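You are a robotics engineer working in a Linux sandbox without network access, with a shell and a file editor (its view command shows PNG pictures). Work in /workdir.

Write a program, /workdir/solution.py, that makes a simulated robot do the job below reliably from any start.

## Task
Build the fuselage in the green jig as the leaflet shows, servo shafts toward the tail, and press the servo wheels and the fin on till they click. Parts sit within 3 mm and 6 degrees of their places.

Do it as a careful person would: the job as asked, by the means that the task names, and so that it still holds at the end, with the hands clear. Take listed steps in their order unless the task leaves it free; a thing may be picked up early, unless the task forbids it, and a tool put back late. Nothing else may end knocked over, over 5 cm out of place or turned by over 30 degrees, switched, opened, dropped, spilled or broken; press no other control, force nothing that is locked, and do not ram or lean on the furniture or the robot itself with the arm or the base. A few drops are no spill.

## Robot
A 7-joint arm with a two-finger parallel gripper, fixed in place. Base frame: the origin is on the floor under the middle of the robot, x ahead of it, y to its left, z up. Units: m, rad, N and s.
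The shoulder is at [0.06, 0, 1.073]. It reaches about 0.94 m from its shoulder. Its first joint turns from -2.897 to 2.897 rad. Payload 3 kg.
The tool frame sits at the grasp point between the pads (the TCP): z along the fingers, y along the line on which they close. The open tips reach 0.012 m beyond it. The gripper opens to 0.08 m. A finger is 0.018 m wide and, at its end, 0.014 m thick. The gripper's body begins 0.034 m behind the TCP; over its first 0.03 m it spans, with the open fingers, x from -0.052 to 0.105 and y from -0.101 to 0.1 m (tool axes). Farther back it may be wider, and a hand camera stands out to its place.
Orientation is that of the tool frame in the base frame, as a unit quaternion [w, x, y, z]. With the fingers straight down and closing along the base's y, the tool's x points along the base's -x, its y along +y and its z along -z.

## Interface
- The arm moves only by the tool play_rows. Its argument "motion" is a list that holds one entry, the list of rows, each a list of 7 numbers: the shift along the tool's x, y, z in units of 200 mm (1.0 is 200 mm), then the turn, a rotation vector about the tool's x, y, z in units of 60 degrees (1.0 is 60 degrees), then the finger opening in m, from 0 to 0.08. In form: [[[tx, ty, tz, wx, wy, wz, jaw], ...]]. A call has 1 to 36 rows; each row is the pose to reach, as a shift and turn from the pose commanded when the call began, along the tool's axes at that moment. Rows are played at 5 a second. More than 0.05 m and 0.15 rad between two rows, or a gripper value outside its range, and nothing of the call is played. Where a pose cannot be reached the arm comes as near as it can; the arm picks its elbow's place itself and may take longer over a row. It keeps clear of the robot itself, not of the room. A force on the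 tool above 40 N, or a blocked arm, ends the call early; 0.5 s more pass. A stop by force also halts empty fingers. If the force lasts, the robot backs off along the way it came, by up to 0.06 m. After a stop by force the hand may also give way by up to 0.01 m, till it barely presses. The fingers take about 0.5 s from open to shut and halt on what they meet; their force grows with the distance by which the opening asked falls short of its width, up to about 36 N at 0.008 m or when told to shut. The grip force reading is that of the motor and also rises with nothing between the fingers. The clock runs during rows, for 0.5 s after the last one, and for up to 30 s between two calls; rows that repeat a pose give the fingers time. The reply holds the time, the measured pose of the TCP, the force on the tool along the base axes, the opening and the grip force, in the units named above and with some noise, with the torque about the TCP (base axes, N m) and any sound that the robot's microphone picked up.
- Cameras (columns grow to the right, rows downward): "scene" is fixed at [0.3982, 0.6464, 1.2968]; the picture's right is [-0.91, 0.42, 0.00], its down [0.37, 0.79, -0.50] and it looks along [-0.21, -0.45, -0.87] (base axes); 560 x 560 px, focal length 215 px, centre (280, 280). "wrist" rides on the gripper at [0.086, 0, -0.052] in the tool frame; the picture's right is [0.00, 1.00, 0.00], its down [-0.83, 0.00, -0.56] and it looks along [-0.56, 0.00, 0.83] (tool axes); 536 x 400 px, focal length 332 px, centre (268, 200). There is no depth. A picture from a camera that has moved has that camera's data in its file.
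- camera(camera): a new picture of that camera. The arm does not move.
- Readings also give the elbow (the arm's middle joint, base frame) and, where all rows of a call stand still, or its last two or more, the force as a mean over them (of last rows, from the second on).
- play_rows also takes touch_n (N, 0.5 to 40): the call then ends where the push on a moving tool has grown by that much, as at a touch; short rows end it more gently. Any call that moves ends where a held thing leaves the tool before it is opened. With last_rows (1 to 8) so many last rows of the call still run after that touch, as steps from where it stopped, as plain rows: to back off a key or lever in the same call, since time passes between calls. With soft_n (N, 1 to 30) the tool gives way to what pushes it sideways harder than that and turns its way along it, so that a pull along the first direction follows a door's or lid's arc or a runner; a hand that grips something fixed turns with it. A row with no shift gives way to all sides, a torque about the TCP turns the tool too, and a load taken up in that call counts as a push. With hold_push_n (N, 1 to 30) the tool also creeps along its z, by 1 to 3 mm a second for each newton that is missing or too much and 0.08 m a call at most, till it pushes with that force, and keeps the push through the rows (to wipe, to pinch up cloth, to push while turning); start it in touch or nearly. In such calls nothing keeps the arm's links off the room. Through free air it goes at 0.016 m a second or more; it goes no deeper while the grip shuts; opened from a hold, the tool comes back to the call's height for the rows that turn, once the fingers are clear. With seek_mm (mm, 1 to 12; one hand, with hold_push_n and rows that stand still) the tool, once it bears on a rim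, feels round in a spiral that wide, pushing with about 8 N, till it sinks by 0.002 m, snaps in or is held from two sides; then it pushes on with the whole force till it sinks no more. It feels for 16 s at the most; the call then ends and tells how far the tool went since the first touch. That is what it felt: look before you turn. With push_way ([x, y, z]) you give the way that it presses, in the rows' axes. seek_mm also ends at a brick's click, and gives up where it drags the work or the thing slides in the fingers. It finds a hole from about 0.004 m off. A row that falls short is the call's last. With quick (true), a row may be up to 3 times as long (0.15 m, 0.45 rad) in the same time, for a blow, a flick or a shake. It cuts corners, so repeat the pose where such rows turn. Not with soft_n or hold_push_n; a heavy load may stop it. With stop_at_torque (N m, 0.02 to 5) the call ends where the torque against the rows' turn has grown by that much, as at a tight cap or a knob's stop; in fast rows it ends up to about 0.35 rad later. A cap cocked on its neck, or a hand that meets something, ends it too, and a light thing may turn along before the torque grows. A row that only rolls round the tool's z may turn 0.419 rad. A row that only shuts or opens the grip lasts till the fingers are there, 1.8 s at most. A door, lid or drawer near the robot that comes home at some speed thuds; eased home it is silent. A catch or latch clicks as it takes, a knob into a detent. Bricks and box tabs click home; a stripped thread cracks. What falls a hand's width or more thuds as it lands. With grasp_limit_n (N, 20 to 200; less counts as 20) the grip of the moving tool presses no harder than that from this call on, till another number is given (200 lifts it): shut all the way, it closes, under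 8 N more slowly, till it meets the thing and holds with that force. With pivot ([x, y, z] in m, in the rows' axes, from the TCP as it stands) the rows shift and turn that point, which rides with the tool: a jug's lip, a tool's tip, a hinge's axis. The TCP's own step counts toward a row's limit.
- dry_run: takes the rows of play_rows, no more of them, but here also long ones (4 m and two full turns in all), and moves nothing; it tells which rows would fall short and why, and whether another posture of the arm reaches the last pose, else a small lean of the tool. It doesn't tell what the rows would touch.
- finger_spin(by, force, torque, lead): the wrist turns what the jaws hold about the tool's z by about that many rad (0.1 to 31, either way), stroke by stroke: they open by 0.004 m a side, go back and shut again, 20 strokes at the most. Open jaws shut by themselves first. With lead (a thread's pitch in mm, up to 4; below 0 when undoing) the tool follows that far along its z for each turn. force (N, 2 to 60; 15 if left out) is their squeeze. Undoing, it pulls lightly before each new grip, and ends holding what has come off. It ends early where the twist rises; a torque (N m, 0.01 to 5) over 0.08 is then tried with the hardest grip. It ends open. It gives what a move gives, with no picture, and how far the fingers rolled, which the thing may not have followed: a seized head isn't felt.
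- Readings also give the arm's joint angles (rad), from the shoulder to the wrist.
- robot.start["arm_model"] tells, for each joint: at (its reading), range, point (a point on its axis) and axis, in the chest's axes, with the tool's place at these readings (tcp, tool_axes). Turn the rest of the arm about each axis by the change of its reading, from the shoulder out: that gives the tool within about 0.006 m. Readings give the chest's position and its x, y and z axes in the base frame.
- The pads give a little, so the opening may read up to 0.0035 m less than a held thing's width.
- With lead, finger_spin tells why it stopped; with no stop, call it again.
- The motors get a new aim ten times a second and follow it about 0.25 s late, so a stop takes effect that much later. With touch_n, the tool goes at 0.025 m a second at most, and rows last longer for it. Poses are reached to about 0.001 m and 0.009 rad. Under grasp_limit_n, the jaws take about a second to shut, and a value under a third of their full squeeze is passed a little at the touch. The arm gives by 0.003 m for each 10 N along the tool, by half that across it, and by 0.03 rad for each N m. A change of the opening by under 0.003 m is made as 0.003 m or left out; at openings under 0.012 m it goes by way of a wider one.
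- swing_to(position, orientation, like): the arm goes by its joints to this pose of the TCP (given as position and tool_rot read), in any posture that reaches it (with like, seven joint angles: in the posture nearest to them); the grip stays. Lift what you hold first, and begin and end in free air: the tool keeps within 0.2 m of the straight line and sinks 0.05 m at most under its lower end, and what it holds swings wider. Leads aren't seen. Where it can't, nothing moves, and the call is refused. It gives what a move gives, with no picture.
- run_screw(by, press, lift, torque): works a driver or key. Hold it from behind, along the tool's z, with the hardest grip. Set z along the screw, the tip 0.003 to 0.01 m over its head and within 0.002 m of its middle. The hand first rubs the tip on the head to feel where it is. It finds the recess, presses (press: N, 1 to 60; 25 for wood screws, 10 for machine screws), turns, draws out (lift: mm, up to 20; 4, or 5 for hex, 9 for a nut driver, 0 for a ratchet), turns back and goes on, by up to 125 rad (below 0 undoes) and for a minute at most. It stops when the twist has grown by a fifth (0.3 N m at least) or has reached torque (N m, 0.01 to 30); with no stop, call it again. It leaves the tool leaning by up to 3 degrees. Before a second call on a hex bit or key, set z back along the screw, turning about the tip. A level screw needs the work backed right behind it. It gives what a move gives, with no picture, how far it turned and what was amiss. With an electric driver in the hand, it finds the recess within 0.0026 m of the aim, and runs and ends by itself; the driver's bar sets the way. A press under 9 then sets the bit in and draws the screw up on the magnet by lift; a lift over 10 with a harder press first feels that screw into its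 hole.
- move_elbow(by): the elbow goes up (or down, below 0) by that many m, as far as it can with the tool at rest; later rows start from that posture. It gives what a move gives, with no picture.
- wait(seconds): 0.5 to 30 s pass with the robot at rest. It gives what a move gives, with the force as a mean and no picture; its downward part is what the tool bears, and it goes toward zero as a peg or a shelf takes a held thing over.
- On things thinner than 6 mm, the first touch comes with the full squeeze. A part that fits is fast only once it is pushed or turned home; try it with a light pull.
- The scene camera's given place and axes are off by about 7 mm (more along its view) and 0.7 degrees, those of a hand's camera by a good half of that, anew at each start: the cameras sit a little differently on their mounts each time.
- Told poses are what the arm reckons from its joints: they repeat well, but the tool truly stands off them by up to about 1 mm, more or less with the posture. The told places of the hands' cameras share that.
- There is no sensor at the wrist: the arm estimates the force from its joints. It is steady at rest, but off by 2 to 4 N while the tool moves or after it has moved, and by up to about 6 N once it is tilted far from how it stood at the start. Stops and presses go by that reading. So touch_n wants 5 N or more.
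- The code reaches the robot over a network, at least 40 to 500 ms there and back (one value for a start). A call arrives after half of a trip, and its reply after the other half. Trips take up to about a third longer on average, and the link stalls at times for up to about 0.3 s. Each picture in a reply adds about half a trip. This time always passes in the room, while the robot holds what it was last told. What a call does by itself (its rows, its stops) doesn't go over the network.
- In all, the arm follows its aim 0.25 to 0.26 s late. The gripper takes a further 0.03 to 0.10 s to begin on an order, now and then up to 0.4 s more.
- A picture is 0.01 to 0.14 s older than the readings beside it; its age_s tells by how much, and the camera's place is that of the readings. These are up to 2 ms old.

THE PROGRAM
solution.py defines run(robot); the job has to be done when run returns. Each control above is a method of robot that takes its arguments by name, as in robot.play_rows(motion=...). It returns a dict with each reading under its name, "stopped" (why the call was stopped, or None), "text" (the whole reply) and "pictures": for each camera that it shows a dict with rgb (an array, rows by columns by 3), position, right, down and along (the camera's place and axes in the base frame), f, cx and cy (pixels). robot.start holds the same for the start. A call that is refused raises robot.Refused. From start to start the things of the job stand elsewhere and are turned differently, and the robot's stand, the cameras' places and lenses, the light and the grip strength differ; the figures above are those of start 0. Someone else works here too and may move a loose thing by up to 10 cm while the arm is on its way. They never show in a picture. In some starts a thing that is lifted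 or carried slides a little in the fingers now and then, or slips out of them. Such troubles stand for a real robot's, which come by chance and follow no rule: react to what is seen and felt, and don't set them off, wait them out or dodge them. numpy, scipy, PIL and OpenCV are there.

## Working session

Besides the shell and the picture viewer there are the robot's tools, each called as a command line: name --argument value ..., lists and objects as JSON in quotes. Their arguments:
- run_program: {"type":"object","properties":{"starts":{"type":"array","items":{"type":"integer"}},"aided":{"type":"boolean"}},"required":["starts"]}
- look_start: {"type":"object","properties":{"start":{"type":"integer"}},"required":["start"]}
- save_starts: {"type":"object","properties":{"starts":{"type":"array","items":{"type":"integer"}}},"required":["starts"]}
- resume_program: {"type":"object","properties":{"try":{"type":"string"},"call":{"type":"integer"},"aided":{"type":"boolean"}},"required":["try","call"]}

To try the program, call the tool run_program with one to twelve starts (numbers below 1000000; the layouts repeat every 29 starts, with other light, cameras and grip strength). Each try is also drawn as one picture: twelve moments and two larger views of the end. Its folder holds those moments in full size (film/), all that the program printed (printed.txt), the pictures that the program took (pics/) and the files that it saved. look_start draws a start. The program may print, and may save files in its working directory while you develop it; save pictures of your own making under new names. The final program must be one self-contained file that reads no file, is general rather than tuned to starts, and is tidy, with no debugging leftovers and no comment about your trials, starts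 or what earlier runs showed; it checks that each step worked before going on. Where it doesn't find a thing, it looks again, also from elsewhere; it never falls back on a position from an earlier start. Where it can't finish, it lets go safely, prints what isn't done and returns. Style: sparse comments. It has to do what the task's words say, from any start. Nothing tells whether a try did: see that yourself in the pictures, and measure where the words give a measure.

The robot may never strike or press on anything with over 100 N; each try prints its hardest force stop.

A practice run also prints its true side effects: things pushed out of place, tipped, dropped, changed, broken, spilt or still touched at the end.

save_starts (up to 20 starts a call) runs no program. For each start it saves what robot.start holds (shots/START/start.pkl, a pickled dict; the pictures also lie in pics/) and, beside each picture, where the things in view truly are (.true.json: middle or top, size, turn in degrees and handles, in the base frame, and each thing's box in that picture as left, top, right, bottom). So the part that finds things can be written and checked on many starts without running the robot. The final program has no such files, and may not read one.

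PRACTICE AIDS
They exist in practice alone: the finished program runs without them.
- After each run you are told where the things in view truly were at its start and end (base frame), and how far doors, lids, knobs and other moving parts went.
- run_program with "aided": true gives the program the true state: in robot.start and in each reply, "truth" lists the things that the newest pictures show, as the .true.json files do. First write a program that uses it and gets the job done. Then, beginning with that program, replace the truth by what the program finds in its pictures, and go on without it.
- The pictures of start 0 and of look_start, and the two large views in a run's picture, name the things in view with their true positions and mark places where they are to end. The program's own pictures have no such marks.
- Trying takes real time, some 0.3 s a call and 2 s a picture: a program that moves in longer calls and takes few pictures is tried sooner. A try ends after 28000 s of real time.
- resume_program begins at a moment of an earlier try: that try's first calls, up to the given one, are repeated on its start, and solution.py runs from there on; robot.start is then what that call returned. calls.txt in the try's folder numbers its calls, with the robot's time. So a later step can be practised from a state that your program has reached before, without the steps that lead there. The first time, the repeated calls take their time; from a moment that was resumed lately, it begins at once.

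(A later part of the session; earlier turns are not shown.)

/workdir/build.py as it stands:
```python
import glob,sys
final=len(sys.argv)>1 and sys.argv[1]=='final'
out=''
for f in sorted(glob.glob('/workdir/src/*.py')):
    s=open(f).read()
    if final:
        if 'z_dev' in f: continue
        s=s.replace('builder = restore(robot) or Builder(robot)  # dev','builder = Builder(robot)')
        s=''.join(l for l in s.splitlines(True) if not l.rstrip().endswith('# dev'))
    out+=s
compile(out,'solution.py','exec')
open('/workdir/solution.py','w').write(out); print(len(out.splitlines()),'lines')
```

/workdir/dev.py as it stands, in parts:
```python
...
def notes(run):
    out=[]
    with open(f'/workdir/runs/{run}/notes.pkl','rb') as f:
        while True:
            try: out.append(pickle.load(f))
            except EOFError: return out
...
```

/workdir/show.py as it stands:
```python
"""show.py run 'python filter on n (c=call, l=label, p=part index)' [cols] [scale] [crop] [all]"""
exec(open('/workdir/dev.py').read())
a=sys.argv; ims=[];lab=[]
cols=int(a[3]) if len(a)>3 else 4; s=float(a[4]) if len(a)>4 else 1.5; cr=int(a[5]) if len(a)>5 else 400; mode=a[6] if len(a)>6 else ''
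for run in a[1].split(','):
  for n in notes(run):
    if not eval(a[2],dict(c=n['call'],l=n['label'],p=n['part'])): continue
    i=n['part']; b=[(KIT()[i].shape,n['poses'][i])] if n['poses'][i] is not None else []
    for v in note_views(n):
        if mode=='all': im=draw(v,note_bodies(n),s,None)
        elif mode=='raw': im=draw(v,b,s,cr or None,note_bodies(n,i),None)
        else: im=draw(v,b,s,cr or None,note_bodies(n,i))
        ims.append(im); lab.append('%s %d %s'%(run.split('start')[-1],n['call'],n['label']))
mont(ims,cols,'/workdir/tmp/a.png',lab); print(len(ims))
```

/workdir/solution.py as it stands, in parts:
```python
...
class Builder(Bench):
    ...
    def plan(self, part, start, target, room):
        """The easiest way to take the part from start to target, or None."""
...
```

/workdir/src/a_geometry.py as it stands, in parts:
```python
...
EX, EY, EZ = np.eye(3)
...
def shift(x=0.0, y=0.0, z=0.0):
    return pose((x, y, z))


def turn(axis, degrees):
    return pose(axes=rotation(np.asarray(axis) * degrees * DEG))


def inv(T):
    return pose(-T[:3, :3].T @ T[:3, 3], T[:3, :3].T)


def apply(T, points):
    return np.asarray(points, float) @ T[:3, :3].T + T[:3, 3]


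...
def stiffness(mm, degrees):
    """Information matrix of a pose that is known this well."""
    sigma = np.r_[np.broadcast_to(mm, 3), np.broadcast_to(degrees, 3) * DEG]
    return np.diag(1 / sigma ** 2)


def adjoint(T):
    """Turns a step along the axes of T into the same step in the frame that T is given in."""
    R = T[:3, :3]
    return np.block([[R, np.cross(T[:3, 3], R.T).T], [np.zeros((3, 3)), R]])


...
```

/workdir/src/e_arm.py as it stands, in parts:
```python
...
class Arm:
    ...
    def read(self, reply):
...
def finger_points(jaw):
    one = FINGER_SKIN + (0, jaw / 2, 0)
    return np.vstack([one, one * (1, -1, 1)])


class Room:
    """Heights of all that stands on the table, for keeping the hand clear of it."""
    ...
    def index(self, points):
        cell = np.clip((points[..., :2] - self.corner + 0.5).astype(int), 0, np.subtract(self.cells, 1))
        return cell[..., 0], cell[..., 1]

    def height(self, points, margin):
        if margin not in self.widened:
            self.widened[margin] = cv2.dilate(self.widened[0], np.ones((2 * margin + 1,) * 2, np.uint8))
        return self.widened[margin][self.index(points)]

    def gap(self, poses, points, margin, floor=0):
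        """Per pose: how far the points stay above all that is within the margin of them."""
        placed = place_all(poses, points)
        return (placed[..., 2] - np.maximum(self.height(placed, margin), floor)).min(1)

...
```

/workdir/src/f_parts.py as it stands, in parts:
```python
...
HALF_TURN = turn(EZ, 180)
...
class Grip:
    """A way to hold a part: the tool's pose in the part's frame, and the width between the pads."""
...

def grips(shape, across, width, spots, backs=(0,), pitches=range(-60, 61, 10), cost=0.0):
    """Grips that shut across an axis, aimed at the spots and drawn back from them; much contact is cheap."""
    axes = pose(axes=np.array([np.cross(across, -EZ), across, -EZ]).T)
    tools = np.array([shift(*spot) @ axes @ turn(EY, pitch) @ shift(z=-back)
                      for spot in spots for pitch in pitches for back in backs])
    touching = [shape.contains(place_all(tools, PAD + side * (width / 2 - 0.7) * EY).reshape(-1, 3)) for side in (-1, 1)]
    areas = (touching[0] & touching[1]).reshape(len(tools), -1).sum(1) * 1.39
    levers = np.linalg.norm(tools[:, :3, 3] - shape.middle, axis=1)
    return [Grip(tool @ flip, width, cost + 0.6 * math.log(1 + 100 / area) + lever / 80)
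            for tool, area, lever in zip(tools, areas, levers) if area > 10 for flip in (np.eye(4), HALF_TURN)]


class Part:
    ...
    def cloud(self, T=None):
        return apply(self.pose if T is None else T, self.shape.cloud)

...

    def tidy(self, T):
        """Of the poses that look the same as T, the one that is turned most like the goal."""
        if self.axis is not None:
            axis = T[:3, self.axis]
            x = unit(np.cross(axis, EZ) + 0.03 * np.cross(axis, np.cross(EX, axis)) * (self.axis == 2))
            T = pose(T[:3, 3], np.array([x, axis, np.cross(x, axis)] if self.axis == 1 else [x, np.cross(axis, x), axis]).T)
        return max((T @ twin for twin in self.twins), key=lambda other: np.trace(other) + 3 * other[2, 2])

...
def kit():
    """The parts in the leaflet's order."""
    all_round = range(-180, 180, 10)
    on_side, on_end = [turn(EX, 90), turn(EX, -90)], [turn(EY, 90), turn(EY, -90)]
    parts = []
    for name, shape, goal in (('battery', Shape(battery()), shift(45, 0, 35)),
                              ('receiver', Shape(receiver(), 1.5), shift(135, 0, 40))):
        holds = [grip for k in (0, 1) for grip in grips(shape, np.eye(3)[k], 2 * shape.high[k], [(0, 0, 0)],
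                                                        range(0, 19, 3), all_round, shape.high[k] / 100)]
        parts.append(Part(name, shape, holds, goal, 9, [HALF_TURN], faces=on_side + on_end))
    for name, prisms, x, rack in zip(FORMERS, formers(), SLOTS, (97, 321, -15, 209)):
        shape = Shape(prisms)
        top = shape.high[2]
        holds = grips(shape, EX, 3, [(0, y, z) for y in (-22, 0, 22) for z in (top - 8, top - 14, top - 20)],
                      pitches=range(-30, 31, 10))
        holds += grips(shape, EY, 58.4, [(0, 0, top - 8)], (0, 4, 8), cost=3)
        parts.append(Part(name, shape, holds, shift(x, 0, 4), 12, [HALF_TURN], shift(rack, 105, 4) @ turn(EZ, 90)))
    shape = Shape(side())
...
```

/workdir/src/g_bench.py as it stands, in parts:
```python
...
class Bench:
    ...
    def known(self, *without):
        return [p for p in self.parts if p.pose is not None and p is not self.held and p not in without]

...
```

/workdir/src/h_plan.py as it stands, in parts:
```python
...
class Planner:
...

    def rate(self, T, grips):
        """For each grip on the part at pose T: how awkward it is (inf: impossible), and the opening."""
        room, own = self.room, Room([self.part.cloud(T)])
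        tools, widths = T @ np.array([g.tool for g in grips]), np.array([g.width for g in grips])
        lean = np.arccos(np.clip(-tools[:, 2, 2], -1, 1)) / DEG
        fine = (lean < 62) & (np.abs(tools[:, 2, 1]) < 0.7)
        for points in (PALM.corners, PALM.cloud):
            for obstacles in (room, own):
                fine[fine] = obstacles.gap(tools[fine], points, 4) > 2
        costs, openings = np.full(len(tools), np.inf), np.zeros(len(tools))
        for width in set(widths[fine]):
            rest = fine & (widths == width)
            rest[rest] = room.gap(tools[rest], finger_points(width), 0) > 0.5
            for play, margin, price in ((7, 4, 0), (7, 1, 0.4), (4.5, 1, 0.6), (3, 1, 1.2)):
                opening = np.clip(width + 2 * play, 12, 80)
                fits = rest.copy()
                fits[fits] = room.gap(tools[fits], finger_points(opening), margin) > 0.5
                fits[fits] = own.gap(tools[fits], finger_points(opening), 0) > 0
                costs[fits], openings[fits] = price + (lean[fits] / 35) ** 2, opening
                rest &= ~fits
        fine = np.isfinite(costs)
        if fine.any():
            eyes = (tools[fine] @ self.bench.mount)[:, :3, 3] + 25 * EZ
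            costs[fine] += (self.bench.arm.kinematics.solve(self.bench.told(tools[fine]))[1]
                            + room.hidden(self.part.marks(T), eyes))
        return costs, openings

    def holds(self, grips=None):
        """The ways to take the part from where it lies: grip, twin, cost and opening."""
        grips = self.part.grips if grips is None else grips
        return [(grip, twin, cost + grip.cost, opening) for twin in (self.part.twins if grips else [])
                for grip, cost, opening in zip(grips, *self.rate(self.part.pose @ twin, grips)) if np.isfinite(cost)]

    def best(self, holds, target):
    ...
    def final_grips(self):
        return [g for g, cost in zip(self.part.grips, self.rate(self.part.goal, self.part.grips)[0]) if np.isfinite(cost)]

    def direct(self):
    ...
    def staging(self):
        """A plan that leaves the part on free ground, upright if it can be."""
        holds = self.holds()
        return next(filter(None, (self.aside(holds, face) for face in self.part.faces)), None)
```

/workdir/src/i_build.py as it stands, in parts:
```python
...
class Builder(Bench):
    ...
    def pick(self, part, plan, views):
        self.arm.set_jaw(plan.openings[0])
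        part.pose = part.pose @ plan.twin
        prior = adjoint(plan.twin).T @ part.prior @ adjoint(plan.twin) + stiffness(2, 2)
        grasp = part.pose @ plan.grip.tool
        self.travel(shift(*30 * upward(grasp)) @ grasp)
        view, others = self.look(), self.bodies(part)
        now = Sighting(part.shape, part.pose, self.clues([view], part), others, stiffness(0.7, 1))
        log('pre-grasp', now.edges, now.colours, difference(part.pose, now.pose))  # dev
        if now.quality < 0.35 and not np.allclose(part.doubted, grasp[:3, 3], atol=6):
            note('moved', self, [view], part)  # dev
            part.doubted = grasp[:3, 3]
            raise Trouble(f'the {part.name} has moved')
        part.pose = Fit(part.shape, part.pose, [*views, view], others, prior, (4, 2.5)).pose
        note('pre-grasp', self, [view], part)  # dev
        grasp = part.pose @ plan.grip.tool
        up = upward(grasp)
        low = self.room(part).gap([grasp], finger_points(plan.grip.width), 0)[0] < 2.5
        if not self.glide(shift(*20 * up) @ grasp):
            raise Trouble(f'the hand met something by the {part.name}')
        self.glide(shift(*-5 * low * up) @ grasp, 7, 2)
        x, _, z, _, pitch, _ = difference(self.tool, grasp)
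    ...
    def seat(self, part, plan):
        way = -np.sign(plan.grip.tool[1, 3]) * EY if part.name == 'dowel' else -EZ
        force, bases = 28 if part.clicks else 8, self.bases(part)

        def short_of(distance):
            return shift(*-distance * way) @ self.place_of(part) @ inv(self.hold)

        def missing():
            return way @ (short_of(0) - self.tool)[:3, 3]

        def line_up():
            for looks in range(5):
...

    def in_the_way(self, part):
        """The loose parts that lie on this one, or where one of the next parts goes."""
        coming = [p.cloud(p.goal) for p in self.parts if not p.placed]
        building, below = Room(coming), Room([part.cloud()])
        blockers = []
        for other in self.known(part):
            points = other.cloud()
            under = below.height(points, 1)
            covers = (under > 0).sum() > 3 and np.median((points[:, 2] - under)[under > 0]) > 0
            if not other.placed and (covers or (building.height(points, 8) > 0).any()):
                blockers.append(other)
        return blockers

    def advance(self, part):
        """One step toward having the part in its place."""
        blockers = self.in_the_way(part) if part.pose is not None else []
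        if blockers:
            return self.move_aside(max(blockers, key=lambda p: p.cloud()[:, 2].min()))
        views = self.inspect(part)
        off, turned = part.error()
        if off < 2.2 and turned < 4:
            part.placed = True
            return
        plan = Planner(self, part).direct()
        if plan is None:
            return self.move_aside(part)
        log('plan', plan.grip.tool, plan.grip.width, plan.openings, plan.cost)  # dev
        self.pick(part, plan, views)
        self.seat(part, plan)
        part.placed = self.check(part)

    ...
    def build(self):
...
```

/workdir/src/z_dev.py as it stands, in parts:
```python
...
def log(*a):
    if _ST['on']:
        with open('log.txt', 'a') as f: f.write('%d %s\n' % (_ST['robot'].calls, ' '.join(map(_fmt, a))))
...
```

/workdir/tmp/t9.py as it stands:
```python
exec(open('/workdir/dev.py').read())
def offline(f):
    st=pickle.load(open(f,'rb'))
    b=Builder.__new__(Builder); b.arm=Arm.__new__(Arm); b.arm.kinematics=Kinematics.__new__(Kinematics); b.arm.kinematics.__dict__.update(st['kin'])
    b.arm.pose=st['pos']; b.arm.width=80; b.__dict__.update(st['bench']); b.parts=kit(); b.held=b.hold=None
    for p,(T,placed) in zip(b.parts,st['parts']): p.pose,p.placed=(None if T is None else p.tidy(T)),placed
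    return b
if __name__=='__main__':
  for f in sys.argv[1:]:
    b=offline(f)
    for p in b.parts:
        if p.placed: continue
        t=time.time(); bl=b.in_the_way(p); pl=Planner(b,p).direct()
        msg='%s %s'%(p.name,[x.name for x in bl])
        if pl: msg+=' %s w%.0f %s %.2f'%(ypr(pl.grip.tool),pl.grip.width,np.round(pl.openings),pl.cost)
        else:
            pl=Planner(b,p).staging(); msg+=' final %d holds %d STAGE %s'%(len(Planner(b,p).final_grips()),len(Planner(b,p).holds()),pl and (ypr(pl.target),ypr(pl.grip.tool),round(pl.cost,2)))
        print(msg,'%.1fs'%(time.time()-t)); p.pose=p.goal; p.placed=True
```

```bash
cd /workdir && python3 - <<'E'
p='/workdir/src/h_plan.py'; s=open(p).read()
s=s.replace('''    def rate(self, T, grips):
        """For each grip on the part at pose T: how awkward it is (inf: impossible), and the opening."""
        room, own = self.room, Room([self.part.cloud(T)])
        tools, widths = T @ np.array([g.tool for g in grips]), np.array([g.width for g in grips])
''','''    def rate(self, T, grips, twin=np.eye(4)):
        """For each grip on the part at pose T: how awkward it is (inf: impossible), and the opening."""
        room, own = self.room, Room([self.part.cloud(T)])
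        tools, widths = T @ twin @ np.array([g.tool for g in grips]), np.array([g.width for g in grips])
''')
s=s.replace("in ((7, 4, 0), (7, 1, 0.4), (4.5, 1, 0.6), (3, 1, 1.2)):","in ((7, 4, 0), (11, 2, 0.2), (7, 1, 0.4), (4.5, 1, 0.6), (3, 1, 1.2)):")
s=s.replace("own.gap(tools[fits], finger_points(opening), 0) > 0","own.gap(tools[fits], finger_points(opening - 3), 0) > 0")
s=s.replace('''    def holds(self, grips=None):
        """The ways to take the part from where it lies: grip, twin, cost and opening."""
        grips = self.part.grips if grips is None else grips
        return [(grip, twin, cost + grip.cost, opening) for twin in (self.part.twins if grips else [])
                for grip, cost, opening in zip(grips, *self.rate(self.part.pose @ twin, grips)) if np.isfinite(cost)]
''','''    def holds(self, grips, skew=0):
        """The ways to take the part from where it lies: grip, twin, cost and opening.

        With a skew the pads meet it at that angle and turn it square as they shut.
        """
        part, middle = self.part, apply(self.part.pose, self.part.shape.middle)
        spin = inv(part.pose) @ shift(*middle) @ turn(EZ, skew) @ shift(*-middle) @ part.pose
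        if not grips or skew and self.room.gap([part.pose @ spin], part.shape.cloud, 0)[0] < -1.5:
            return []
        return [(grip, spin @ twin, cost + grip.cost + abs(skew) / 15, opening) for twin in part.twins
                for grip, cost, opening in zip(grips, *self.rate(part.pose, grips, spin @ twin)) if np.isfinite(cost)]
''')
s=s.replace('''        return [g for g, cost in zip(self.part.grips, self.rate(self.part.goal, self.part.grips)[0]) if np.isfinite(cost)]
''','''        grips = [g for g in self.part.grips if self.part.way(g) is not None]
        return [g for g, cost in zip(grips, self.rate(self.part.goal, grips)[0]) if np.isfinite(cost)]
''')
s=s.replace('''        holds = self.holds()
''','''        skews = (0, -15, 15, -30, 30) if self.part.size < 90 and self.part.axis is None else (0,)
        holds = [hold for skew in skews for hold in self.holds(self.part.grips, skew)]
''')
open(p,'w').write(s)

p='/workdir/src/f_parts.py'; s=open(p).read()
s=s.replace('''    def tidy(self''','''    def way(self, grip):
        """The direction in which it goes home. A dowel goes sideways, held by its trailing end."""
        if self.axis != 1:
            return -EZ
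        return -np.sign(grip.tool[1, 3]) * EY if abs(grip.tool[1, 3]) > 42 else None

    def tidy(self''')
s=s.replace('''    return [Grip(tool @ flip, width, cost + 0.6 * math.log(1 + 100 / area) + lever / 80)
            for tool, area, lever in zip(tools, areas, levers) if area > 10 for flip in (np.eye(4), HALF_TURN)]
''','''    return [Grip(tool @ flip, width, cost + 0.6 * math.log(1 + 100 / area) + lever / 80 + out_of_sight(shape, tool @ flip))
            for tool, area, lever in zip(tools, areas, levers) if area > 10 for flip in (np.eye(4), HALF_TURN)]
''')
s=s.replace('''def grips(shape''','''def out_of_sight(shape, tool):
    """The share of a held shape that lies behind the fingers, where the hand's camera misses it."""
    x, _, z = apply(inv(tool), shape.cloud[::20]).T
    return (x + 2.1 * z < -24).mean()


def grips(shape''')
open(p,'w').write(s)

p='/workdir/src/i_build.py'; s=open(p).read()
s=s.replace('''        part.pose = part.pose @ plan.twin
        prior = adjoint(plan.twin).T @ part.prior @ adjoint(plan.twin) + stiffness(2, 2)
        grasp = part.pose @ plan.grip.tool
''','''        grasp = part.pose @ plan.twin @ plan.grip.tool
''')
s=s.replace("[*views, view], others, prior, (4, 2.5)).pose","[*views, view], others, part.prior + stiffness(2, 2), (4, 2.5)).pose")
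s=s.replace('''        grasp = part.pose @ plan.grip.tool
''','''        grasp = part.pose @ plan.twin @ plan.grip.tool
''')
s=s.replace('''        way = -np.sign(plan.grip.tool[1, 3]) * EY if part.name == 'dowel' else -EZ
        force, bases = 28 if part.clicks else 8, self.bases(part)
''','''        way, force, bases = part.way(plan.grip), 28 if part.clicks else 8, self.bases(part)
''')
a=s.index('    def in_the_way'); b=s.index('    def advance')
s=s[:a]+'''    def in_the_way(self, part):
        """The loose parts that lie on this one, or where an earlier part has to go."""
        below, blockers = Room([part.cloud()]), []
        for other in self.known(part):
            points = other.cloud()[::3]
            under = below.height(points, 1)
            covers = (under > 0).sum() > 3 and np.median((points[:, 2] - under)[under > 0]) > 0
            sites = [p.cloud(p.goal) for p in self.parts[:self.parts.index(other)] if not p.placed]
            high = [(site, points[points[:, 2] > site[:, 2].min() - 4]) for site in sites]
            if not other.placed and (covers or any(
                    (cKDTree(site[:, :2]).query(mine[:, :2])[0] < 6).any() for site, mine in high)):
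                blockers.append(other)
        return blockers

'''+s[b:]
open(p,'w').write(s)
E
sed -i 's/len(Planner(b,p).holds())/len(Planner(b,p).holds(p.grips))/' tmp/t9.py; python3 tmp/t9.py runs/011_start2/state0037.pkl runs/011_start13/state0037.pkl; python3 build.py
```

```text
battery [] (0.0 0.0 12.0 | 0.0 0.0 180.0) w22 [36. 36.] 0.70 0.3s
receiver [] final 145 holds 0 STAGE ('(-150.0 -170.0 12.2 | -60.0 0.0 102.0)', '(0.0 9.2 -7.7 | -90.0 50.0 -0.0)', np.float64(6.81)) 1.3s
firewall [] (0.0 22.0 41.0 | -90.0 0.0 180.0) w3 [17. 17.] 1.38 0.2s
window former [] (0.0 22.0 61.0 | -90.0 0.0 180.0) w3 [17. 17.] 0.71 0.4s
forked former [] (0.0 22.0 55.0 | -90.0 0.0 180.0) w3 [17. 17.] 0.67 0.3s
low former [] (0.0 22.0 41.0 | -90.0 -30.0 180.0) w3 [17. 17.] 1.99 0.1s
side [] (-20.0 0.0 58.0 | 0.0 0.0 180.0) w3 [17. 17.] 0.90 0.2s
side [] (-20.0 0.0 58.0 | 0.0 -10.0 180.0) w3 [17. 17.] 1.17 0.2s
boom [] (5.0 0.0 6.0 | 180.0 0.0 180.0) w10 [24. 24.] 0.84 0.2s
servo plate [] (2.8 0.0 10.6 | 180.0 -15.0 180.0) w73 [80. 80.] 2.50 0.4s
servo [] (0.0 -1.9 15.8 | 90.0 -10.0 180.0) w23 [37. 45.] 1.88 0.1s
servo [] (0.0 0.0 14.7 | 90.0 0.0 180.0) w23 [37. 45.] 1.46 0.1s
servo wheel [] (0.0 0.0 13.2 | -90.0 0.0 180.0) w21 [43. 35.] 1.22 1.1s
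servo wheel [] (0.0 0.0 15.2 | -90.0 0.0 180.0) w21 [35. 35.] 1.05 0.7s
dowel [] (0.0 -44.0 3.0 | 90.0 0.0 180.0) w6 [20. 28.] 1.63 0.1s
dowel [] (0.0 -44.0 3.0 | 90.0 0.0 180.0) w6 [20. 28.] 1.78 0.1s
hatch [] (9.2 0.0 18.9 | 180.0 -10.0 180.0) w34 [48. 48.] 0.58 0.1s
tailplane [] (0.0 -1.6 9.4 | -90.0 10.0 180.0) w58 [72. 72.] 1.14 0.0s
fin [] (8.0 0.0 53.0 | 180.0 0.0 180.0) w4 [18. 18.] 0.49 0.1s
battery ['boom'] final 88 holds 10 STAGE None 0.3s
receiver ['boom'] final 147 holds 436 STAGE ('(-150.0 -210.0 12.2 | -30.0 0.0 102.0)', '(0.0 4.6 -3.9 | -90.0 50.0 -0.0)', np.float64(3.48)) 2.4s
firewall ['boom'] (0.0 22.0 41.0 | -90.0 0.0 180.0) w3 [17. 17.] 1.38 0.2s
window former ['boom'] (0.0 -22.0 61.0 | 90.0 0.0 180.0) w3 [17. 17.] 0.71 0.3s
forked former ['boom'] (0.0 22.0 55.0 | -90.0 0.0 180.0) w3 [17. 17.] 0.67 0.3s
low former ['boom'] (0.0 22.0 41.0 | -90.0 -30.0 180.0) w3 [17. 17.] 2.00 0.1s
side ['boom'] (-20.0 0.0 58.0 | 0.0 -10.0 180.0) w3 [17. 17.] 1.29 0.1s
side ['boom'] (-20.0 0.0 58.0 | 0.0 -10.0 180.0) w3 [17. 17.] 1.16 0.1s
boom [] (50.0 0.0 6.0 | 180.0 0.0 180.0) w10 [24. 24.] 1.59 0.2s
servo plate [] final 213 holds 6 STAGE None 0.8s
servo [] (0.0 0.0 14.7 | 90.0 0.0 180.0) w23 [37. 45.] 1.73 0.1s
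servo [] (0.0 0.0 14.7 | 90.0 0.0 180.0) w23 [37. 45.] 1.99 0.1s
servo wheel [] (0.0 0.0 15.2 | -60.0 0.0 180.0) w21 [35. 35.] 1.17 1.5s
servo wheel [] (0.0 0.0 15.2 | -60.0 0.0 180.0) w21 [35. 35.] 1.07 0.6s
dowel [] (0.0 -44.0 3.0 | 90.0 0.0 180.0) w6 [20. 28.] 1.92 0.1s
dowel [] (0.0 -44.0 3.0 | 90.0 0.0 180.0) w6 [20. 28.] 1.94 0.1s
hatch [] (8.0 0.0 16.0 | 0.0 0.0 180.0) w34 [48. 48.] 0.62 0.1s
tailplane [] (0.0 -1.6 9.4 | -90.0 10.0 180.0) w58 [72. 72.] 2.00 0.0s
fin [] (8.0 0.0 53.0 | 180.0 0.0 180.0) w4 [18. 18.] 0.49 0.1s
1819 lines
```

```bash
cd /workdir && sed -i 's/holds, goal, 9, \[HALF_TURN\], faces=on_side + on_end/holds, goal, 9, [HALF_TURN, turn(EX, 180), turn(EY, 180)], faces=on_side + on_end/' src/f_parts.py && python3 build.py
```

```text
1819 lines
```

run_program --starts '[2,4,12,14]' --aided true

```text
start 2: the program crashed; ended at 301 s after 164 calls; force stops 0; side effects: none; picture: runs/012_start2/film.png
truly, at the start (base frame, m): forked former middle [0.362, 0.641, 0.781], turned 45.0 degrees; firewall middle [0.442, 0.562, 0.772], turned 45.0 degrees; low former middle [0.521, 0.483, 0.768], turned 45.0 degrees; window former middle [0.6, 0.404, 0.781], turned 45.0 degrees; nose hatch middle [0.724, 0.32, 0.754], turned 129.0 degrees; wing dowel middle [0.504, 0.182, 0.759], turned 45.0 degrees; wing dowel middle [0.532, 0.21, 0.759], turned 45.0 degrees; fuselage side middle [0.243, 0.332, 0.779], turned -45.0 degrees; fuselage side middle [0.294, 0.376, 0.777], turned -42.0 degrees; tail boom middle [0.558, 0.529, 0.754], turned -39.0 degrees; tailplane middle [0.458, 0.136, 0.754], turned 45.0 degrees; micro servo middle [0.428, 0.264, 0.756], turned 65.0 degrees; micro servo middle [0.712, 0.24, 0.756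], turned 137.0 degrees; small battery middle [0.711, 0.11, 0.76], turned -52.0 degrees; receiver middle [0.833, 0.404, 0.761], turned -90.0 degrees; servo plate middle [0.501, 0.088, 0.757], turned -23.0 degrees
truly, at the end (base frame, m): forked former middle [0.362, 0.641, 0.781], turned 45.0 degrees; firewall middle [0.442, 0.562, 0.772], turned 45.0 degrees; low former middle [0.521, 0.483, 0.768], turned 45.0 degrees; window former middle [0.6, 0.404, 0.781], turned 45.0 degrees; nose hatch middle [0.724, 0.32, 0.754], turned 129.0 degrees; wing dowel middle [0.504, 0.182, 0.759], turned 45.0 degrees; wing dowel middle [0.532, 0.21, 0.759], turned 45.0 degrees; fuselage side middle [0.243, 0.332, 0.779], turned -45.0 degrees; fuselage side middle [0.294, 0.376, 0.777], turned -42.0 degrees; tail boom middle [0.558, 0.529, 0.754], turned -39.0 degrees; tailplane middle [0.458, 0.136, 0.754], turned 45.0 degrees; micro servo middle [0.428, 0.264, 0.756], turned 65.0 degrees; micro servo middle [0.712, 0.24, 0.756], turned 137.0 degrees; small battery middle [0.331, 0.524, 0.775], turned 135.0 degrees; receiver middle [0.134, 0.504, 0.748], turned 60.0 degrees; servo plate middle [0.501, 0.088, 0.757], turned -23.0 degrees
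Traceback (most recent call last):
  File "solution.py", line 1757, in build
    self.advance(part)
    ~~~~~~~~~~~~^^^^^^
  File "solution.py", line 1736, in advance
    self.seat(part, plan)
    ~~~~~~~~~^^^^^^^^^^^^
  File "solution.py", line 1668, in seat
    raise Trouble(f'the {part.name} does not go in')
<run_path>.Trouble: the receiver does not go in

During handling of the above exception, another exception occurred:

Traceback (most recent call last):
  File "solution.py", line 1768, in run
    builder.build()
    ~~~~~~~~~~~~~^^
  File "solution.py", line 1760, in build
    self.recover()
    ~~~~~~~~~~~~^^
  File "solution.py", line 1745, in recover
    self.set_down(plan)
    ~~~~~~~~~~~~~^^^^^^
  File "solution.py", line 1676, in set_down
    self.travel(shift(z=35) @ plan.target @ inv(self.hold))
    ~~~~~~~~~~~^^^^^^^^^^^^^^^^^^^^^^^^^^^^^^^^^^^^^^^^^^^^
  File "solution.py", line 1305, in travel
    self.swing(self.told(ends[down]), q_ends[down])
    ~~~~~~~~~~^^^^^^^^^^^^^^^^^^^^^^^^^^^^^^^^^^^^^
  File "solution.py", line 1319, in swing
    self.mind_grip()
    ~~~~~~~~~~~~~~^^
  File "solution.py", line 1268, in mind_grip
    raise Trouble(f'the {part.name} slipped out of the fingers')
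<run_path>.Trouble: the receiver slipped out of the fingers

start 4: the program crashed; ended at 559 s after 383 calls; force stops 0; side effects: pod side is still touched; picture: runs/012_start4/film.png
truly, at the start (base frame, m): forked former middle [0.257, 0.677, 0.781], turned 45.0 degrees; firewall middle [0.336, 0.598, 0.772], turned 45.0 degrees; low former middle [0.415, 0.518, 0.768], turned 45.0 degrees; window former middle [0.494, 0.439, 0.781], turned 45.0 degrees; nose hatch middle [0.787, 0.353, 0.754], turned -59.0 degrees; wing dowel middle [0.398, 0.217, 0.759], turned 45.0 degrees; wing dowel middle [0.426, 0.245, 0.759], turned 45.0 degrees; fuselage side middle [0.145, 0.381, 0.777], turned -45.0 degrees; fuselage side middle [0.168, 0.401, 0.779], turned -45.0 degrees; tail boom middle [0.205, 0.441, 0.772], turned -45.0 degrees; tailplane middle [0.352, 0.171, 0.754], turned 45.0 degrees; micro servo middle [0.657, 0.234, 0.76], turned 150.0 degrees; micro servo middle [0.673, 0.178, 0.76], turned -110.0 degrees; small battery middle [0.545, 0.163, 0.76], turned 128.0 degrees; receiver middle [0.644, 0.334, 0.761], turned -24.0 degrees; servo plate middle [0.345, 0.167, 0.757], turned -66.0 degrees
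truly, at the end (base frame, m): forked former middle [0.321, 0.465, 0.782], turned -45.0 degrees; low former middle [0.384, 0.401, 0.769], turned 134.0 degrees; window former middle [0.257, 0.528, 0.782], turned 135.0 degrees; nose hatch middle [0.787, 0.353, 0.754], turned -59.0 degrees; wing dowel middle [0.398, 0.217, 0.759], turned 45.0 degrees; wing dowel middle [0.426, 0.245, 0.759], turned 45.0 degrees; fuselage side middle [0.26, 0.48, 0.909], turned -43.0 degrees; fuselage side middle [0.311, 0.518, 0.789], turned -45.0 degrees; tail boom middle [0.205, 0.441, 0.772], turned -45.0 degrees; tailplane middle [0.352, 0.171, 0.754], turned 45.0 degrees; micro servo middle [0.657, 0.234, 0.76], turned 150.0 degrees; micro servo middle [0.673, 0.178, 0.76], turned -110.0 degrees; small battery middle [0.226, 0.56, 0.775], turned 135.0 degrees; receiver middle [0.288, 0.497, 0.78], turned 134.0 degrees; servo plate middle [0.345, 0.167, 0.757], turned -66.0 degrees; servo wheel middle [0.601, 0.114, 0.748], turned -28.0 degrees
truly, parts that move: vice jaw slides from 0 (shut) to 80 (open) mm: 0 at the start, 0 to 0 on the way, 0 at the end
Traceback (most recent call last):
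  File "solution.py", line 1757, in build
    self.advance(part)
    ~~~~~~~~~~~~^^^^^^
  File "solution.py", line 1736, in advance
    self.seat(part, plan)
    ~~~~~~~~~^^^^^^^^^^^^
  File "solution.py", line 1656, in seat
    line_up()
    ~~~~~~~^^
  File "solution.py", line 1652, in line_up
    raise Trouble(f'the {part.name} cannot be lined up')
<run_path>.Trouble: the side cannot be lined up

During handling of the above exception, another exception occurred:

Traceback (most recent call last):
  File "solution.py", line 1768, in run
    builder.build()
    ~~~~~~~~~~~~~^^
  File "solution.py", line 1760, in build
    self.recover()
    ~~~~~~~~~~~~^^
  File "solution.py", line 1745, in recover
    self.set_down(plan)
    ~~~~~~~~~~~~~^^^^^^
  File "solution.py", line 1676, in set_down
    self.travel(shift(z=35) @ plan.target @ inv(self.hold))
                              ^^^^^^^^^^^
AttributeError: 'NoneType' object has no attribute 'target'

start 12: the program ran to its end; ended at 806 s after 466 calls; force stops 0; side effects: former three on the floor; picture: runs/012_start12/film.png
truly, at the start (base frame, m): forked former middle [0.327, 0.606, 0.781], turned 45.0 degrees; firewall middle [0.406, 0.527, 0.772], turned 45.0 degrees; low former middle [0.486, 0.448, 0.768], turned 45.0 degrees; window former middle [0.565, 0.369, 0.781], turned 45.0 degrees; nose hatch middle [0.739, 0.363, 0.754], turned -19.0 degrees; wing dowel middle [0.468, 0.146, 0.759], turned 45.0 degrees; wing dowel middle [0.497, 0.175, 0.759], turned 45.0 degrees; fuselage side middle [0.192, 0.283, 0.776], turned -49.0 degrees; fuselage side middle [0.238, 0.33, 0.779], turned -45.0 degrees; tail boom middle [0.276, 0.371, 0.772], turned -45.0 degrees; tailplane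 middle [0.394, 0.101, 0.754], turned 42.0 degrees; micro servo middle [0.485, 0.0, 0.756], turned 19.0 degrees; micro servo middle [0.755, 0.081, 0.76], turned -132.0 degrees; small battery middle [0.652, 0.056, 0.76], turned -48.0 degrees; receiver middle [0.653, 0.333, 0.761], turned 150.0 degrees; servo plate middle [0.71, 0.128, 0.755], turned 50.0 degrees
truly, at the end (base frame, m): firewall middle [0.263, 0.521, 0.773], turned 135.0 degrees; low former middle [0.486, 0.448, 0.768], turned 45.0 degrees; window former middle [0.327, 0.458, 0.782], turned -45.0 degrees; wing dowel middle [0.497, 0.175, 0.759], turned 45.0 degrees; fuselage side middle [0.192, 0.283, 0.776], turned -49.0 degrees; fuselage side middle [0.238, 0.33, 0.779], turned -45.0 degrees; tail boom middle [0.276, 0.371, 0.772], turned -45.0 degrees; tailplane middle [0.394, 0.101, 0.754], turned 42.0 degrees; micro servo middle [0.755, 0.081, 0.76], turned -132.0 degrees; small battery middle [0.296, 0.489, 0.775], turned -45.0 degrees; receiver middle [0.359, 0.426, 0.78], turned 135.0 degrees; servo plate middle [0.71, 0.128, 0.755], turned 50.0 degrees; fuselage leaflet middle [0.548, 0.581, 0.873], turned -44.0 degrees
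Not done: forked former

start 14: the program ran to its end; ended at 129 s after 79 calls; force stops 0; side effects: none; picture: runs/012_start14/film.png
truly, at the start (base frame, m): forked former middle [0.327, 0.677, 0.781], turned 45.0 degrees; firewall middle [0.406, 0.598, 0.772], turned 45.0 degrees; low former middle [0.486, 0.519, 0.768], turned 45.0 degrees; window former middle [0.565, 0.439, 0.781], turned 45.0 degrees; nose hatch middle [0.689, 0.336, 0.754], turned -61.0 degrees; wing dowel middle [0.468, 0.217, 0.759], turned 45.0 degrees; wing dowel middle [0.497, 0.245, 0.759], turned 45.0 degrees; fuselage side middle [0.22, 0.319, 0.773], turned -41.0 degrees; fuselage side middle [0.261, 0.416, 0.777], turned -40.0 degrees; tail boom middle [0.349, 0.467, 0.773], turned 133.0 degrees; tailplane middle [0.422, 0.15, 0.754], turned 49.0 degrees; micro servo middle [0.677, 0.239, 0.76], turned 77.0 degrees; micro servo middle [0.502, 0.046, 0.756], turned 58.0 degrees; small battery middle [0.66, 0.13, 0.76], turned 144.0 degrees; receiver middle [0.548, 0.149, 0.761], turned -124.0 degrees; servo plate middle [0.856, 0.263, 0.744], turned 102.0 degrees
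truly, at the end (base frame, m): forked former middle [0.327, 0.677, 0.781], turned 45.0 degrees; firewall middle [0.406, 0.598, 0.772], turned 45.0 degrees; low former middle [0.486, 0.519, 0.768], turned 45.0 degrees; window former middle [0.565, 0.439, 0.781], turned 45.0 degrees; nose hatch middle [0.689, 0.336, 0.754], turned -61.0 degrees; wing dowel middle [0.468, 0.217, 0.759], turned 45.0 degrees; wing dowel middle [0.497, 0.245, 0.759], turned 45.0 degrees; fuselage side middle [0.22, 0.319, 0.773], turned -41.0 degrees; fuselage side middle [0.261, 0.416, 0.777], turned -40.0 degrees; tail boom middle [0.345, 0.463, 0.772], turned 133.0 degrees; tailplane middle [0.422, 0.15, 0.754], turned 49.0 degrees; micro servo middle [0.677, 0.239, 0.76], turned 77.0 degrees; micro servo middle [0.502, 0.046, 0.756], turned 58.0 degrees; small battery middle [0.66, 0.13, 0.76], turned 144.0 degrees; receiver middle [0.548, 0.149, 0.761], turned -124.0 degrees; servo plate middle [0.856, 0.263, 0.744], turned 102.0 degrees
Not done: battery
```

```bash
cd /workdir && cat > lg.sh <<'E'
#!/bin/bash
# lg.sh run [from] [to]
awk -v a=${2:-38} -v b=${3:-99999} '$1>=a && $1<=b' /workdir/runs/$1/log.txt | grep -v drift | sed -e 's/play_rows stopped in row [0-9]*: the force on the tool changed by as much as was asked.*got/TOUCH/' -e 's/ \[\]$//' -e 's/-0\.0\b/0/g; s/\b0\.0\b/0/g; s/\b0\./\./g' | cut -c1-${W:-170}
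E
chmod +x lg.sh; ./lg.sh 012_start2; echo; ./lg.sh 012_start14
```

```text
43 find battery (607.6 -24.3 19.9|-6.4 0 .1) .66 .70
43 plan (0 0 12.0|0 0 180.0) 22.00 (36.00 36.00) .70
48 pre-grasp .69 .70 [.3 0 -.2|0 .7 -.1]
50 down False 32.21 [1.2, .5, .8] [.2 .6 .4|.4 0 .2]
52 gripped 21.40 22.00 [1.2, .3, .7] [.2 .6 .4|.4 0 .2]
58 in hand False .68 .51 .68 .51 [-.5 .1 -.1|.3 .5 0]
61 in hand False .69 .55 .69 .55 [-.2 0 0|.3 1.6 .2]
63 pushed .60 [-.4, .3, 5.6] [-.1 -.1 -.6|.1 .3 .1]
71 check battery .64 .63 [.9 0 -.2|-1.1 -.6 -.1]
72 ===== 1 receiver clock 130.70 cpu 25.29 real 120.38
78 find receiver (485.8 270.2 21.0|-46.1 .1 .2) .59 .75
84 find receiver (486.0 270.2 20.9|-46.3 .1 .2) .60 .76
84 aside receiver (590.0 -230.0 21.0|180.0 0 0) (-9.0 0 15.6|180.0 30.0 180.0) 16.00 (38.00 30.00) 4.81
89 pre-grasp .59 .19 [-.4 .2 .3|.1 .1 .1]
91 down False 37.35 [1.5, .5, 1.1] [0 0 .8|0 -.2 .1]
93 gripped 15.40 16.00 [1.3, 0, 3.9] [.1 .3 .8|0 -.1 .2]
99 in hand True .45 .52 .73 .46 [6.8 0 6.5|0 -39.8 .1]
101 !! TOUCH
101 set down [-.3 0 -.4|.1 .2 -.1]
104 ===== 1 receiver clock 190.20 cpu 30.17 real 170.47
112 find receiver (586.8 -229.9 13.1|-96.3 -89.9 94.0) .55 .74
112 plan (11.6 0 13.8|0 40.0 180.0) 16.00 (30.00 30.00) 4.26
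118 pre-grasp .81 .55 [.2 -.3 .1|-.3 .1 .1]
120 down False 24.94 [1.5, .3, 1.4] [-.2 -.8 .1|0 .1 .1]
122 gripped 15.40 16.00 [1.0, .3, 1.5] [0 -.6 0|0 .1 .2]
128 in hand False .71 .40 .71 .40 [.3 0 .2|.4 -.7 -.3]
131 in hand True .67 .55 .79 .56 [1.3 .1 -.8|.1 -10.3 -.1]
134 in hand False .75 .60 .75 .60 [.3 0 -.1|0 .8 0]
136 !! TOUCH
136 pushed 8.80 [2.0, -.7, 1.5] [-3.8 -.4 -8.0|-.1 -.1 -.1]
138 in hand False .79 .71 .79 .71 [0 0 0|.1 -.1 -.1]
139 !! play_rows stopped in row 5: it sank and bears again, or is held from two sides; the commanded pose is now the measured one
139 sought 8.77 ['the tool went since the first touch: [-.0004, -.002, .0004]'] [-3.5 1.6 -8.1|.8 -.6 -.4]
142 in hand False .81 .60 .81 .60 [0 0 0|0 0 0]
145 in hand False .80 .66 .80 .66 [0 0 0|0 0 0]
147 !! TOUCH
147 pushed 8.66 [1.6, .1, 2.0] [-4.6 -.4 -7.3|0 .2 0]
149 in hand False .74 .70 .74 .70 [0 0 0|.1 0 0]
150 !! play_rows stopped in row 5: it sank and bears again, or is held from two sides; the commanded pose is now the measured one
150 sought 9.10 ['the tool went since the first touch: [-.0005, -.0014, .0004]'] [-3.7 1.9 -8.3|.9 -.1 -.8]
153 in hand False .81 .62 .81 .62 [0 0 0|0 -.2 0]
156 in hand False .78 .68 .78 .68 [0 0 0|0 0 0]
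158 !! TOUCH
158 pushed 8.65 [2.2, 1.1, 1.5] [-4.1 0 -7.6|.1 -.3 .1]
160 in hand False .80 .73 .80 .73 [0 .1 0|.1 .1 0]
161 !! play_rows stopped in row 5: it sank and bears again, or is held from two sides; the commanded pose is now the measured one
161 sought 8.33 ['the tool went since the first touch: [-.0025, -.0002, -.0001]'] [-5.5 1.4 -6.4|.8 1.3 -.9]
162 TROUBLE the receiver does not go in
164 !! swing_to the held thing left the tool; the commanded pose is now the measured one

43 find boom (148.9 -28.5 25.8|178.1 .8 -.7) .66 .53
43 aside boom (-130.0 -50.0 8.0|90.0 0 0) (-70.0 0 6.0|0 0 180.0) 10 (24.00 24.00) 1.32
48 pre-grasp .65 .56 [-.4 -.2 0|.7 0 -.2]
50 !! TOUCH
50 down True 31.01 [1.2, -.6, 2.4] [-.7 .4 -2.0|.2 .2 -.3]
52 gripped 18.40 10 [.9, -.5, 2.1] [-.7 .4 -1.9|.4 .1 -.3]
53 TROUBLE the grip on the boom failed
55 ===== 0 battery clock 93.70 cpu 22.13 real 89.41
62 find boom (148.9 -31.2 25.5|178.5 .4 -13.7) .69 .52
62 TROUBLE the boom cannot be gripped
64 ===== 0 battery clock 107.50 cpu 22.75 real 99.70
70 find boom (148.8 -31.1 25.5|178.5 .4 -15.1) .69 .55
70 TROUBLE the boom cannot be gripped
72 ===== 0 battery clock 118.90 cpu 23.39 real 107.82
78 find boom (148.9 -31.1 25.5|178.5 .4 -15.3) .69 .55
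78 TROUBLE the boom cannot be gripped
```

```bash
cd /workdir && ./lg.sh 012_start4 | grep -v "base\|find\|pre-grasp"; echo; ./lg.sh 012_start12 150 230
```

```text
43 plan (0 0 9.0|0 0 180.0) 22.00 (36.00 36.00) .69
50 down False 28.66 [2.0, -.5, 2.7] [-.1 .1 -.2|0 -.4 .4]
52 gripped 21.50 22.00 [.8, 1.3, .2] [-.2 .3 -.2|0 -.3 .3]
58 in hand False .67 .43 .67 .43 [-.4 0 -.1|-.1 -.1 0]
61 in hand False .70 .56 .70 .56 [-.1 0 -.1|0 2.0 -.1]
63 pushed .72 [.8, .8, 7.0] [.1 -.2 -.7|.2 0 .1]
71 check battery .52 .64 [1.2 .3 0|.1 -.3 .7]
72 ===== 1 receiver clock 119.10 cpu 25.49 real 122.97
78 plan (0 0 12.0|90.0 0 180.0) 26.00 (40.00 40.00) .60
85 down False 32.78 [-1.1, 2.0, 2.3] [-.2 -.2 -.2|-.2 .2 0]
87 gripped 25.50 26.00 [-1.2, 2.0, 2.2] [-.2 -.2 -.2|-.2 .2 0]
93 in hand False .69 .02 .69 .02 [.2 -.2 .3|-.4 -1.0 0]
96 in hand False .69 .33 .69 .33 [-.2 .2 .2|-.1 .1 -.2]
98 !! TOUCH
98 pushed -.44 [1.2, -1.1, 4.0] [.1 -.5 .4|-.2 -.2 0]
106 check receiver .61 .50 [-.5 .2 -.4|-.6 -.1 .2]
107 ===== 2 firewall clock 174.70 cpu 28.13 real 168.49
113 plan (0 22.0 41.0|-90.0 0 180.0) 3 (17.00 17.00) 1.38
120 down False 45.83 [.6, .1, 2.0] [-.2 0 .4|-.2 -.2 -.1]
122 gripped 2.60 3 [.2, .6, .3] [.2 0 .5|-.3 .1 -.1]
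128 in hand False .56 .26 .56 .26 [.3 0 0|.2 1.0 0]
131 in hand False .58 .32 .58 .32 [.1 0 0|0 -.3 0]
133 !! TOUCH
133 pushed 1.31 [-.2, 0, 3.3] [.1 -.1 -1.3|-.4 0 0]
135 in hand True .59 .41 .60 .70 [-.9 0 23.5|-1.6 -29.0 0]
143 check firewall .40 .62 [-1.6 22.2 -33.7|28.9 2.2 -.3]
144 ===== 2 firewall clock 226.10 cpu 29.97 real 222.67
157 ===== 3 window former clock 242.80 cpu 31.15 real 235.09
163 plan (0 22.0 61.0|-90.0 0 180.0) 3 (17.00 17.00) .71
170 down False 65.43 [1.2, 1.0, 2.4] [-.3 -.7 .4|-.2 .1 .1]
172 gripped 2.60 3 [1.1, 1.2, 2.5] [-.3 -.7 .4|-.2 .1 .1]
178 in hand False .67 .13 .67 .13 [.8 -.1 0|.1 .3 .1]
181 in hand False .63 .37 .63 .37 [.2 0 -.1|0 0 0]
183 !! TOUCH
183 pushed .87 [1.7, .5, 3.5] [.6 .1 -.9|0 -.1 -.2]
191 check window former .58 .32 [0 0 .9|0 -.1 .2]
192 ===== 4 forked former clock 292.20 cpu 33.01 real 281.66
198 plan (0 22.0 55.0|-90.0 0 180.0) 3 (17.00 17.00) .67
205 down False 58.67 [-.5, 2.4, 3.2] [.1 -.1 .1|-.1 -.2 0]
207 gripped 2.60 3 [-.6, 2.4, 3.3] [.1 -.1 0|-.1 -.2 0]
213 in hand False .74 -.15 .74 -.15 [0 -.1 -.2|0 .3 0]
216 in hand False .60 .18 .60 .18 [.1 0 -.1|0 0 0]
218 !! TOUCH
218 pushed .98 [.1, -1.1, 5.2] [.2 .6 -1.0|0 .2 -.3]
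226 check forked former .56 .10 [-.1 -.2 1.1|-.3 -.1 .3]
227 ===== 5 low former clock 341.10 cpu 34.83 real 328.99
233 plan (0 22.0 41.0|-90.0 -30.0 180.0) 3 (17.00 17.00) 1.99
238 TROUBLE the low former has moved
240 ===== 5 low former clock 358.60 cpu 35.56 real 339.79
246 plan (0 22.0 41.0|-90.0 -30.0 180.0) 3 (17.00 17.00) 1.98
253 down False 44.71 [1.2, -.1, 4.3] [-.6 0 .2|.1 .2 -.3]
255 gripped 2.20 3 [1.0, .1, 4.5] [-.6 .1 .2|.1 .2 -.3]
261 in hand False .57 .23 .57 .23 [0 -.1 .1|0 .2 .1]
264 in hand False .58 .25 .58 .25 [-.1 0 .1|.2 0 .2]
266 pushed -.01 [.2, -.7, 8.7] [-.4 -.2 -.2|0 -.1 -.4]
274 check low former .54 .31 [.1 .1 1.1|.8 -.2 .2]
275 ===== 6 side clock 410.90 cpu 37.10 real 390.33
281 plan (0 0 58.0|0 0 180.0) 3 (17.00 17.00) .88
288 down False 63.74 [1.4, -.1, 2.8] [.8 -.2 0|.1 -.1 .4]
290 gripped 2.60 3 [.7, -.2, 2.9] [.3 -.1 .1|.1 -.1 .2]
296 in hand False .74 -.06 .74 -.06 [-.6 0 0|.1 .2 .1]
299 in hand False .70 .08 .70 .08 [0 0 0|0 -.1 0]
301 pushed -1.88 [-1.1, -2.0, 4.7] [.2 0 1.9|.2 -.1 -.1]
309 check side .62 .64 [.5 0 -.3|.2 -.1 .2]
310 ===== 7 side clock 458.90 cpu 38.90 real 441.85
316 plan (-20.0 0 58.0|0 0 180.0) 3 (17.00 17.00) 1.17
323 down False 61.20 [.2, .3, 3.2] [-.3 -.1 -.5|-.1 -.2 .3]
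325 gripped 2.60 3 [.3, .3, 3.2] [-.2 0 -.3|-.1 -.2 .3]
331 in hand True .66 .16 .62 .61 [-1.1 -.3 23.7|-1.4 -23.2 .2]
334 in hand False .52 .69 .52 .69 [.3 -.2 -.3|.5 2.8 0]
336 !! TOUCH
336 pushed 11.82 [-.3, -1.3, 2.9] [4.1 -.8 -11.1|.1 -.3 .2]
338 in hand False .53 .76 .53 .76 [0 .9 -.2|1.3 2.0 .2]
339 !! play_rows stopped in row 5: it sank and bears again, or is held from two sides; the commanded pose is now the measured one
339 sought -10.32 ['the tool went since the first touch: [.0102, -.0097, -.0222]'] [10.4 1.0 14.4|1.1 -6.6 .2]
346 check side .28 .15 [6.6 .7 -8.4|1.5 8.8 -.2]
347 ===== 7 side clock 515.20 cpu 40.94 real 507.90
353 plan (-20.0 0 58.0|0 0 180.0) 3 (17.00 17.00) 1.24
360 down False 85.93 [-1.3, 1.7, 3.1] [-.2 -.1 .1|-.2 .1 0]
362 gripped 3.00 3 [-.9, 1.4, 3.1] [-.2 -.1 .2|-.2 .1 0]
368 in hand False .67 .17 .67 .17 [.5 .1 0|-.1 1.2 -.2]
371 in hand True .63 -.01 .63 .70 [-2.5 -1.5 15.2|-.5 -40.8 2.4]
374 in hand False .40 .60 .40 .60 [.3 .3 -.2|.9 2.6 .3]
375 !! TOUCH
378 in hand True .39 .60 .51 .68 [13.5 -.8 -25.3|-.9 -47.1 -1.0]
379 !! TOUCH
381 in hand False .70 .29 .70 .29 [0 -.9 -.1|.1 -1.3 .2]
382 !! TOUCH
383 TROUBLE the side cannot be lined up

153 find window former (321.2 105.1 3.6|-90.1 -.2 0) .60 .58
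153 plan (0 0 67.0|0 0 180.0) 58.40 (72.40 72.40) 4.18
158 pre-grasp .58 .61 [.3 -.1 .3|.1 -.4 -.1]
160 down False 70.44 [.2, 2.6, 1.7] [-.2 .1 -.5|.2 -.1 0]
162 gripped 57.90 58.40 [.2, 2.5, 1.7] [-.2 .1 -.3|.2 -.1 0]
168 in hand False .54 .74 .54 .74 [-.2 -.2 .1|.4 .5 -.9]
171 in hand False .52 .80 .52 .80 [0 .3 0|.2 .4 .7]
173 !! TOUCH
173 pushed .85 [-.8, -.8, 4.1] [-.7 .2 -.8|.1 -.1 -.3]
181 check window former .56 .57 [0 -.4 .9|0 -.2 .1]
182 ===== 4 forked former clock 303.20 cpu 31.35 real 280.36
188 find forked former (-15.2 105.0 3.6|-89.9 -.2 0) .58 .69
188 plan (0 22.0 61.0|-90.0 0 180.0) 3 (17.00 17.00) .74
193 pre-grasp .57 -.51 [-.1 .6 .5|.2 .4 0]
195 !! TOUCH
195 down False 66.21 [-.7, .2, 1.9] [-.3 -.2 1.3|-.4 .1 .4]
197 gripped 2.40 3 [-.9, 1.6, 2.5] [-.2 -.4 2.1|-.1 .4 .4]
203 in hand False .72 -.22 .72 -.22 [.6 -.3 .1|0 .4 .2]
206 in hand False .60 -.16 .60 -.16 [.3 0 .1|0 -.3 0]
208 !! TOUCH
208 pushed 1.93 [.9, -1.3, 2.4] [.1 -.5 -1.9|.1 .1 .2]
210 in hand False .55 -.09 .55 -.09 [0 0 0|0 .1 .1]
211 sought 1.65 ['the tool went since the first touch: [.0021, -.0009, -.0001]'] [-.8 -2.5 -1.6|-1.3 -1.1 -1.0]
214 in hand False .48 -.14 .48 -.14 [0 .4 0|-.6 .1 -.5]
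217 in hand False .50 -.09 .50 -.09 [-.1 -.3 0|.2 -.1 .4]
219 !! TOUCH
219 pushed 1.80 [0, 1.1, 1.4] [.2 .5 -1.8|.2 .2 -.1]
221 in hand False .54 -.10 .54 -.10 [.2 0 0|.3 -.1 -.1]
222 sought 1.35 ['the tool went since the first touch: [.0012, -.0011, -.0001]'] [0 -1.8 -1.3|.6 -.4 -1.3]
225 in hand False .49 -.05 .49 -.05 [-.3 .4 -.1|-1.0 -1.0 0]
228 in hand False .58 -.09 .58 -.09 [.1 0 -.1|.4 -.5 -.6]
230 !! TOUCH
230 pushed 1.75 [-.3, -.1, 2.1] [-.3 .7 -1.8|.1 .3 0]
```

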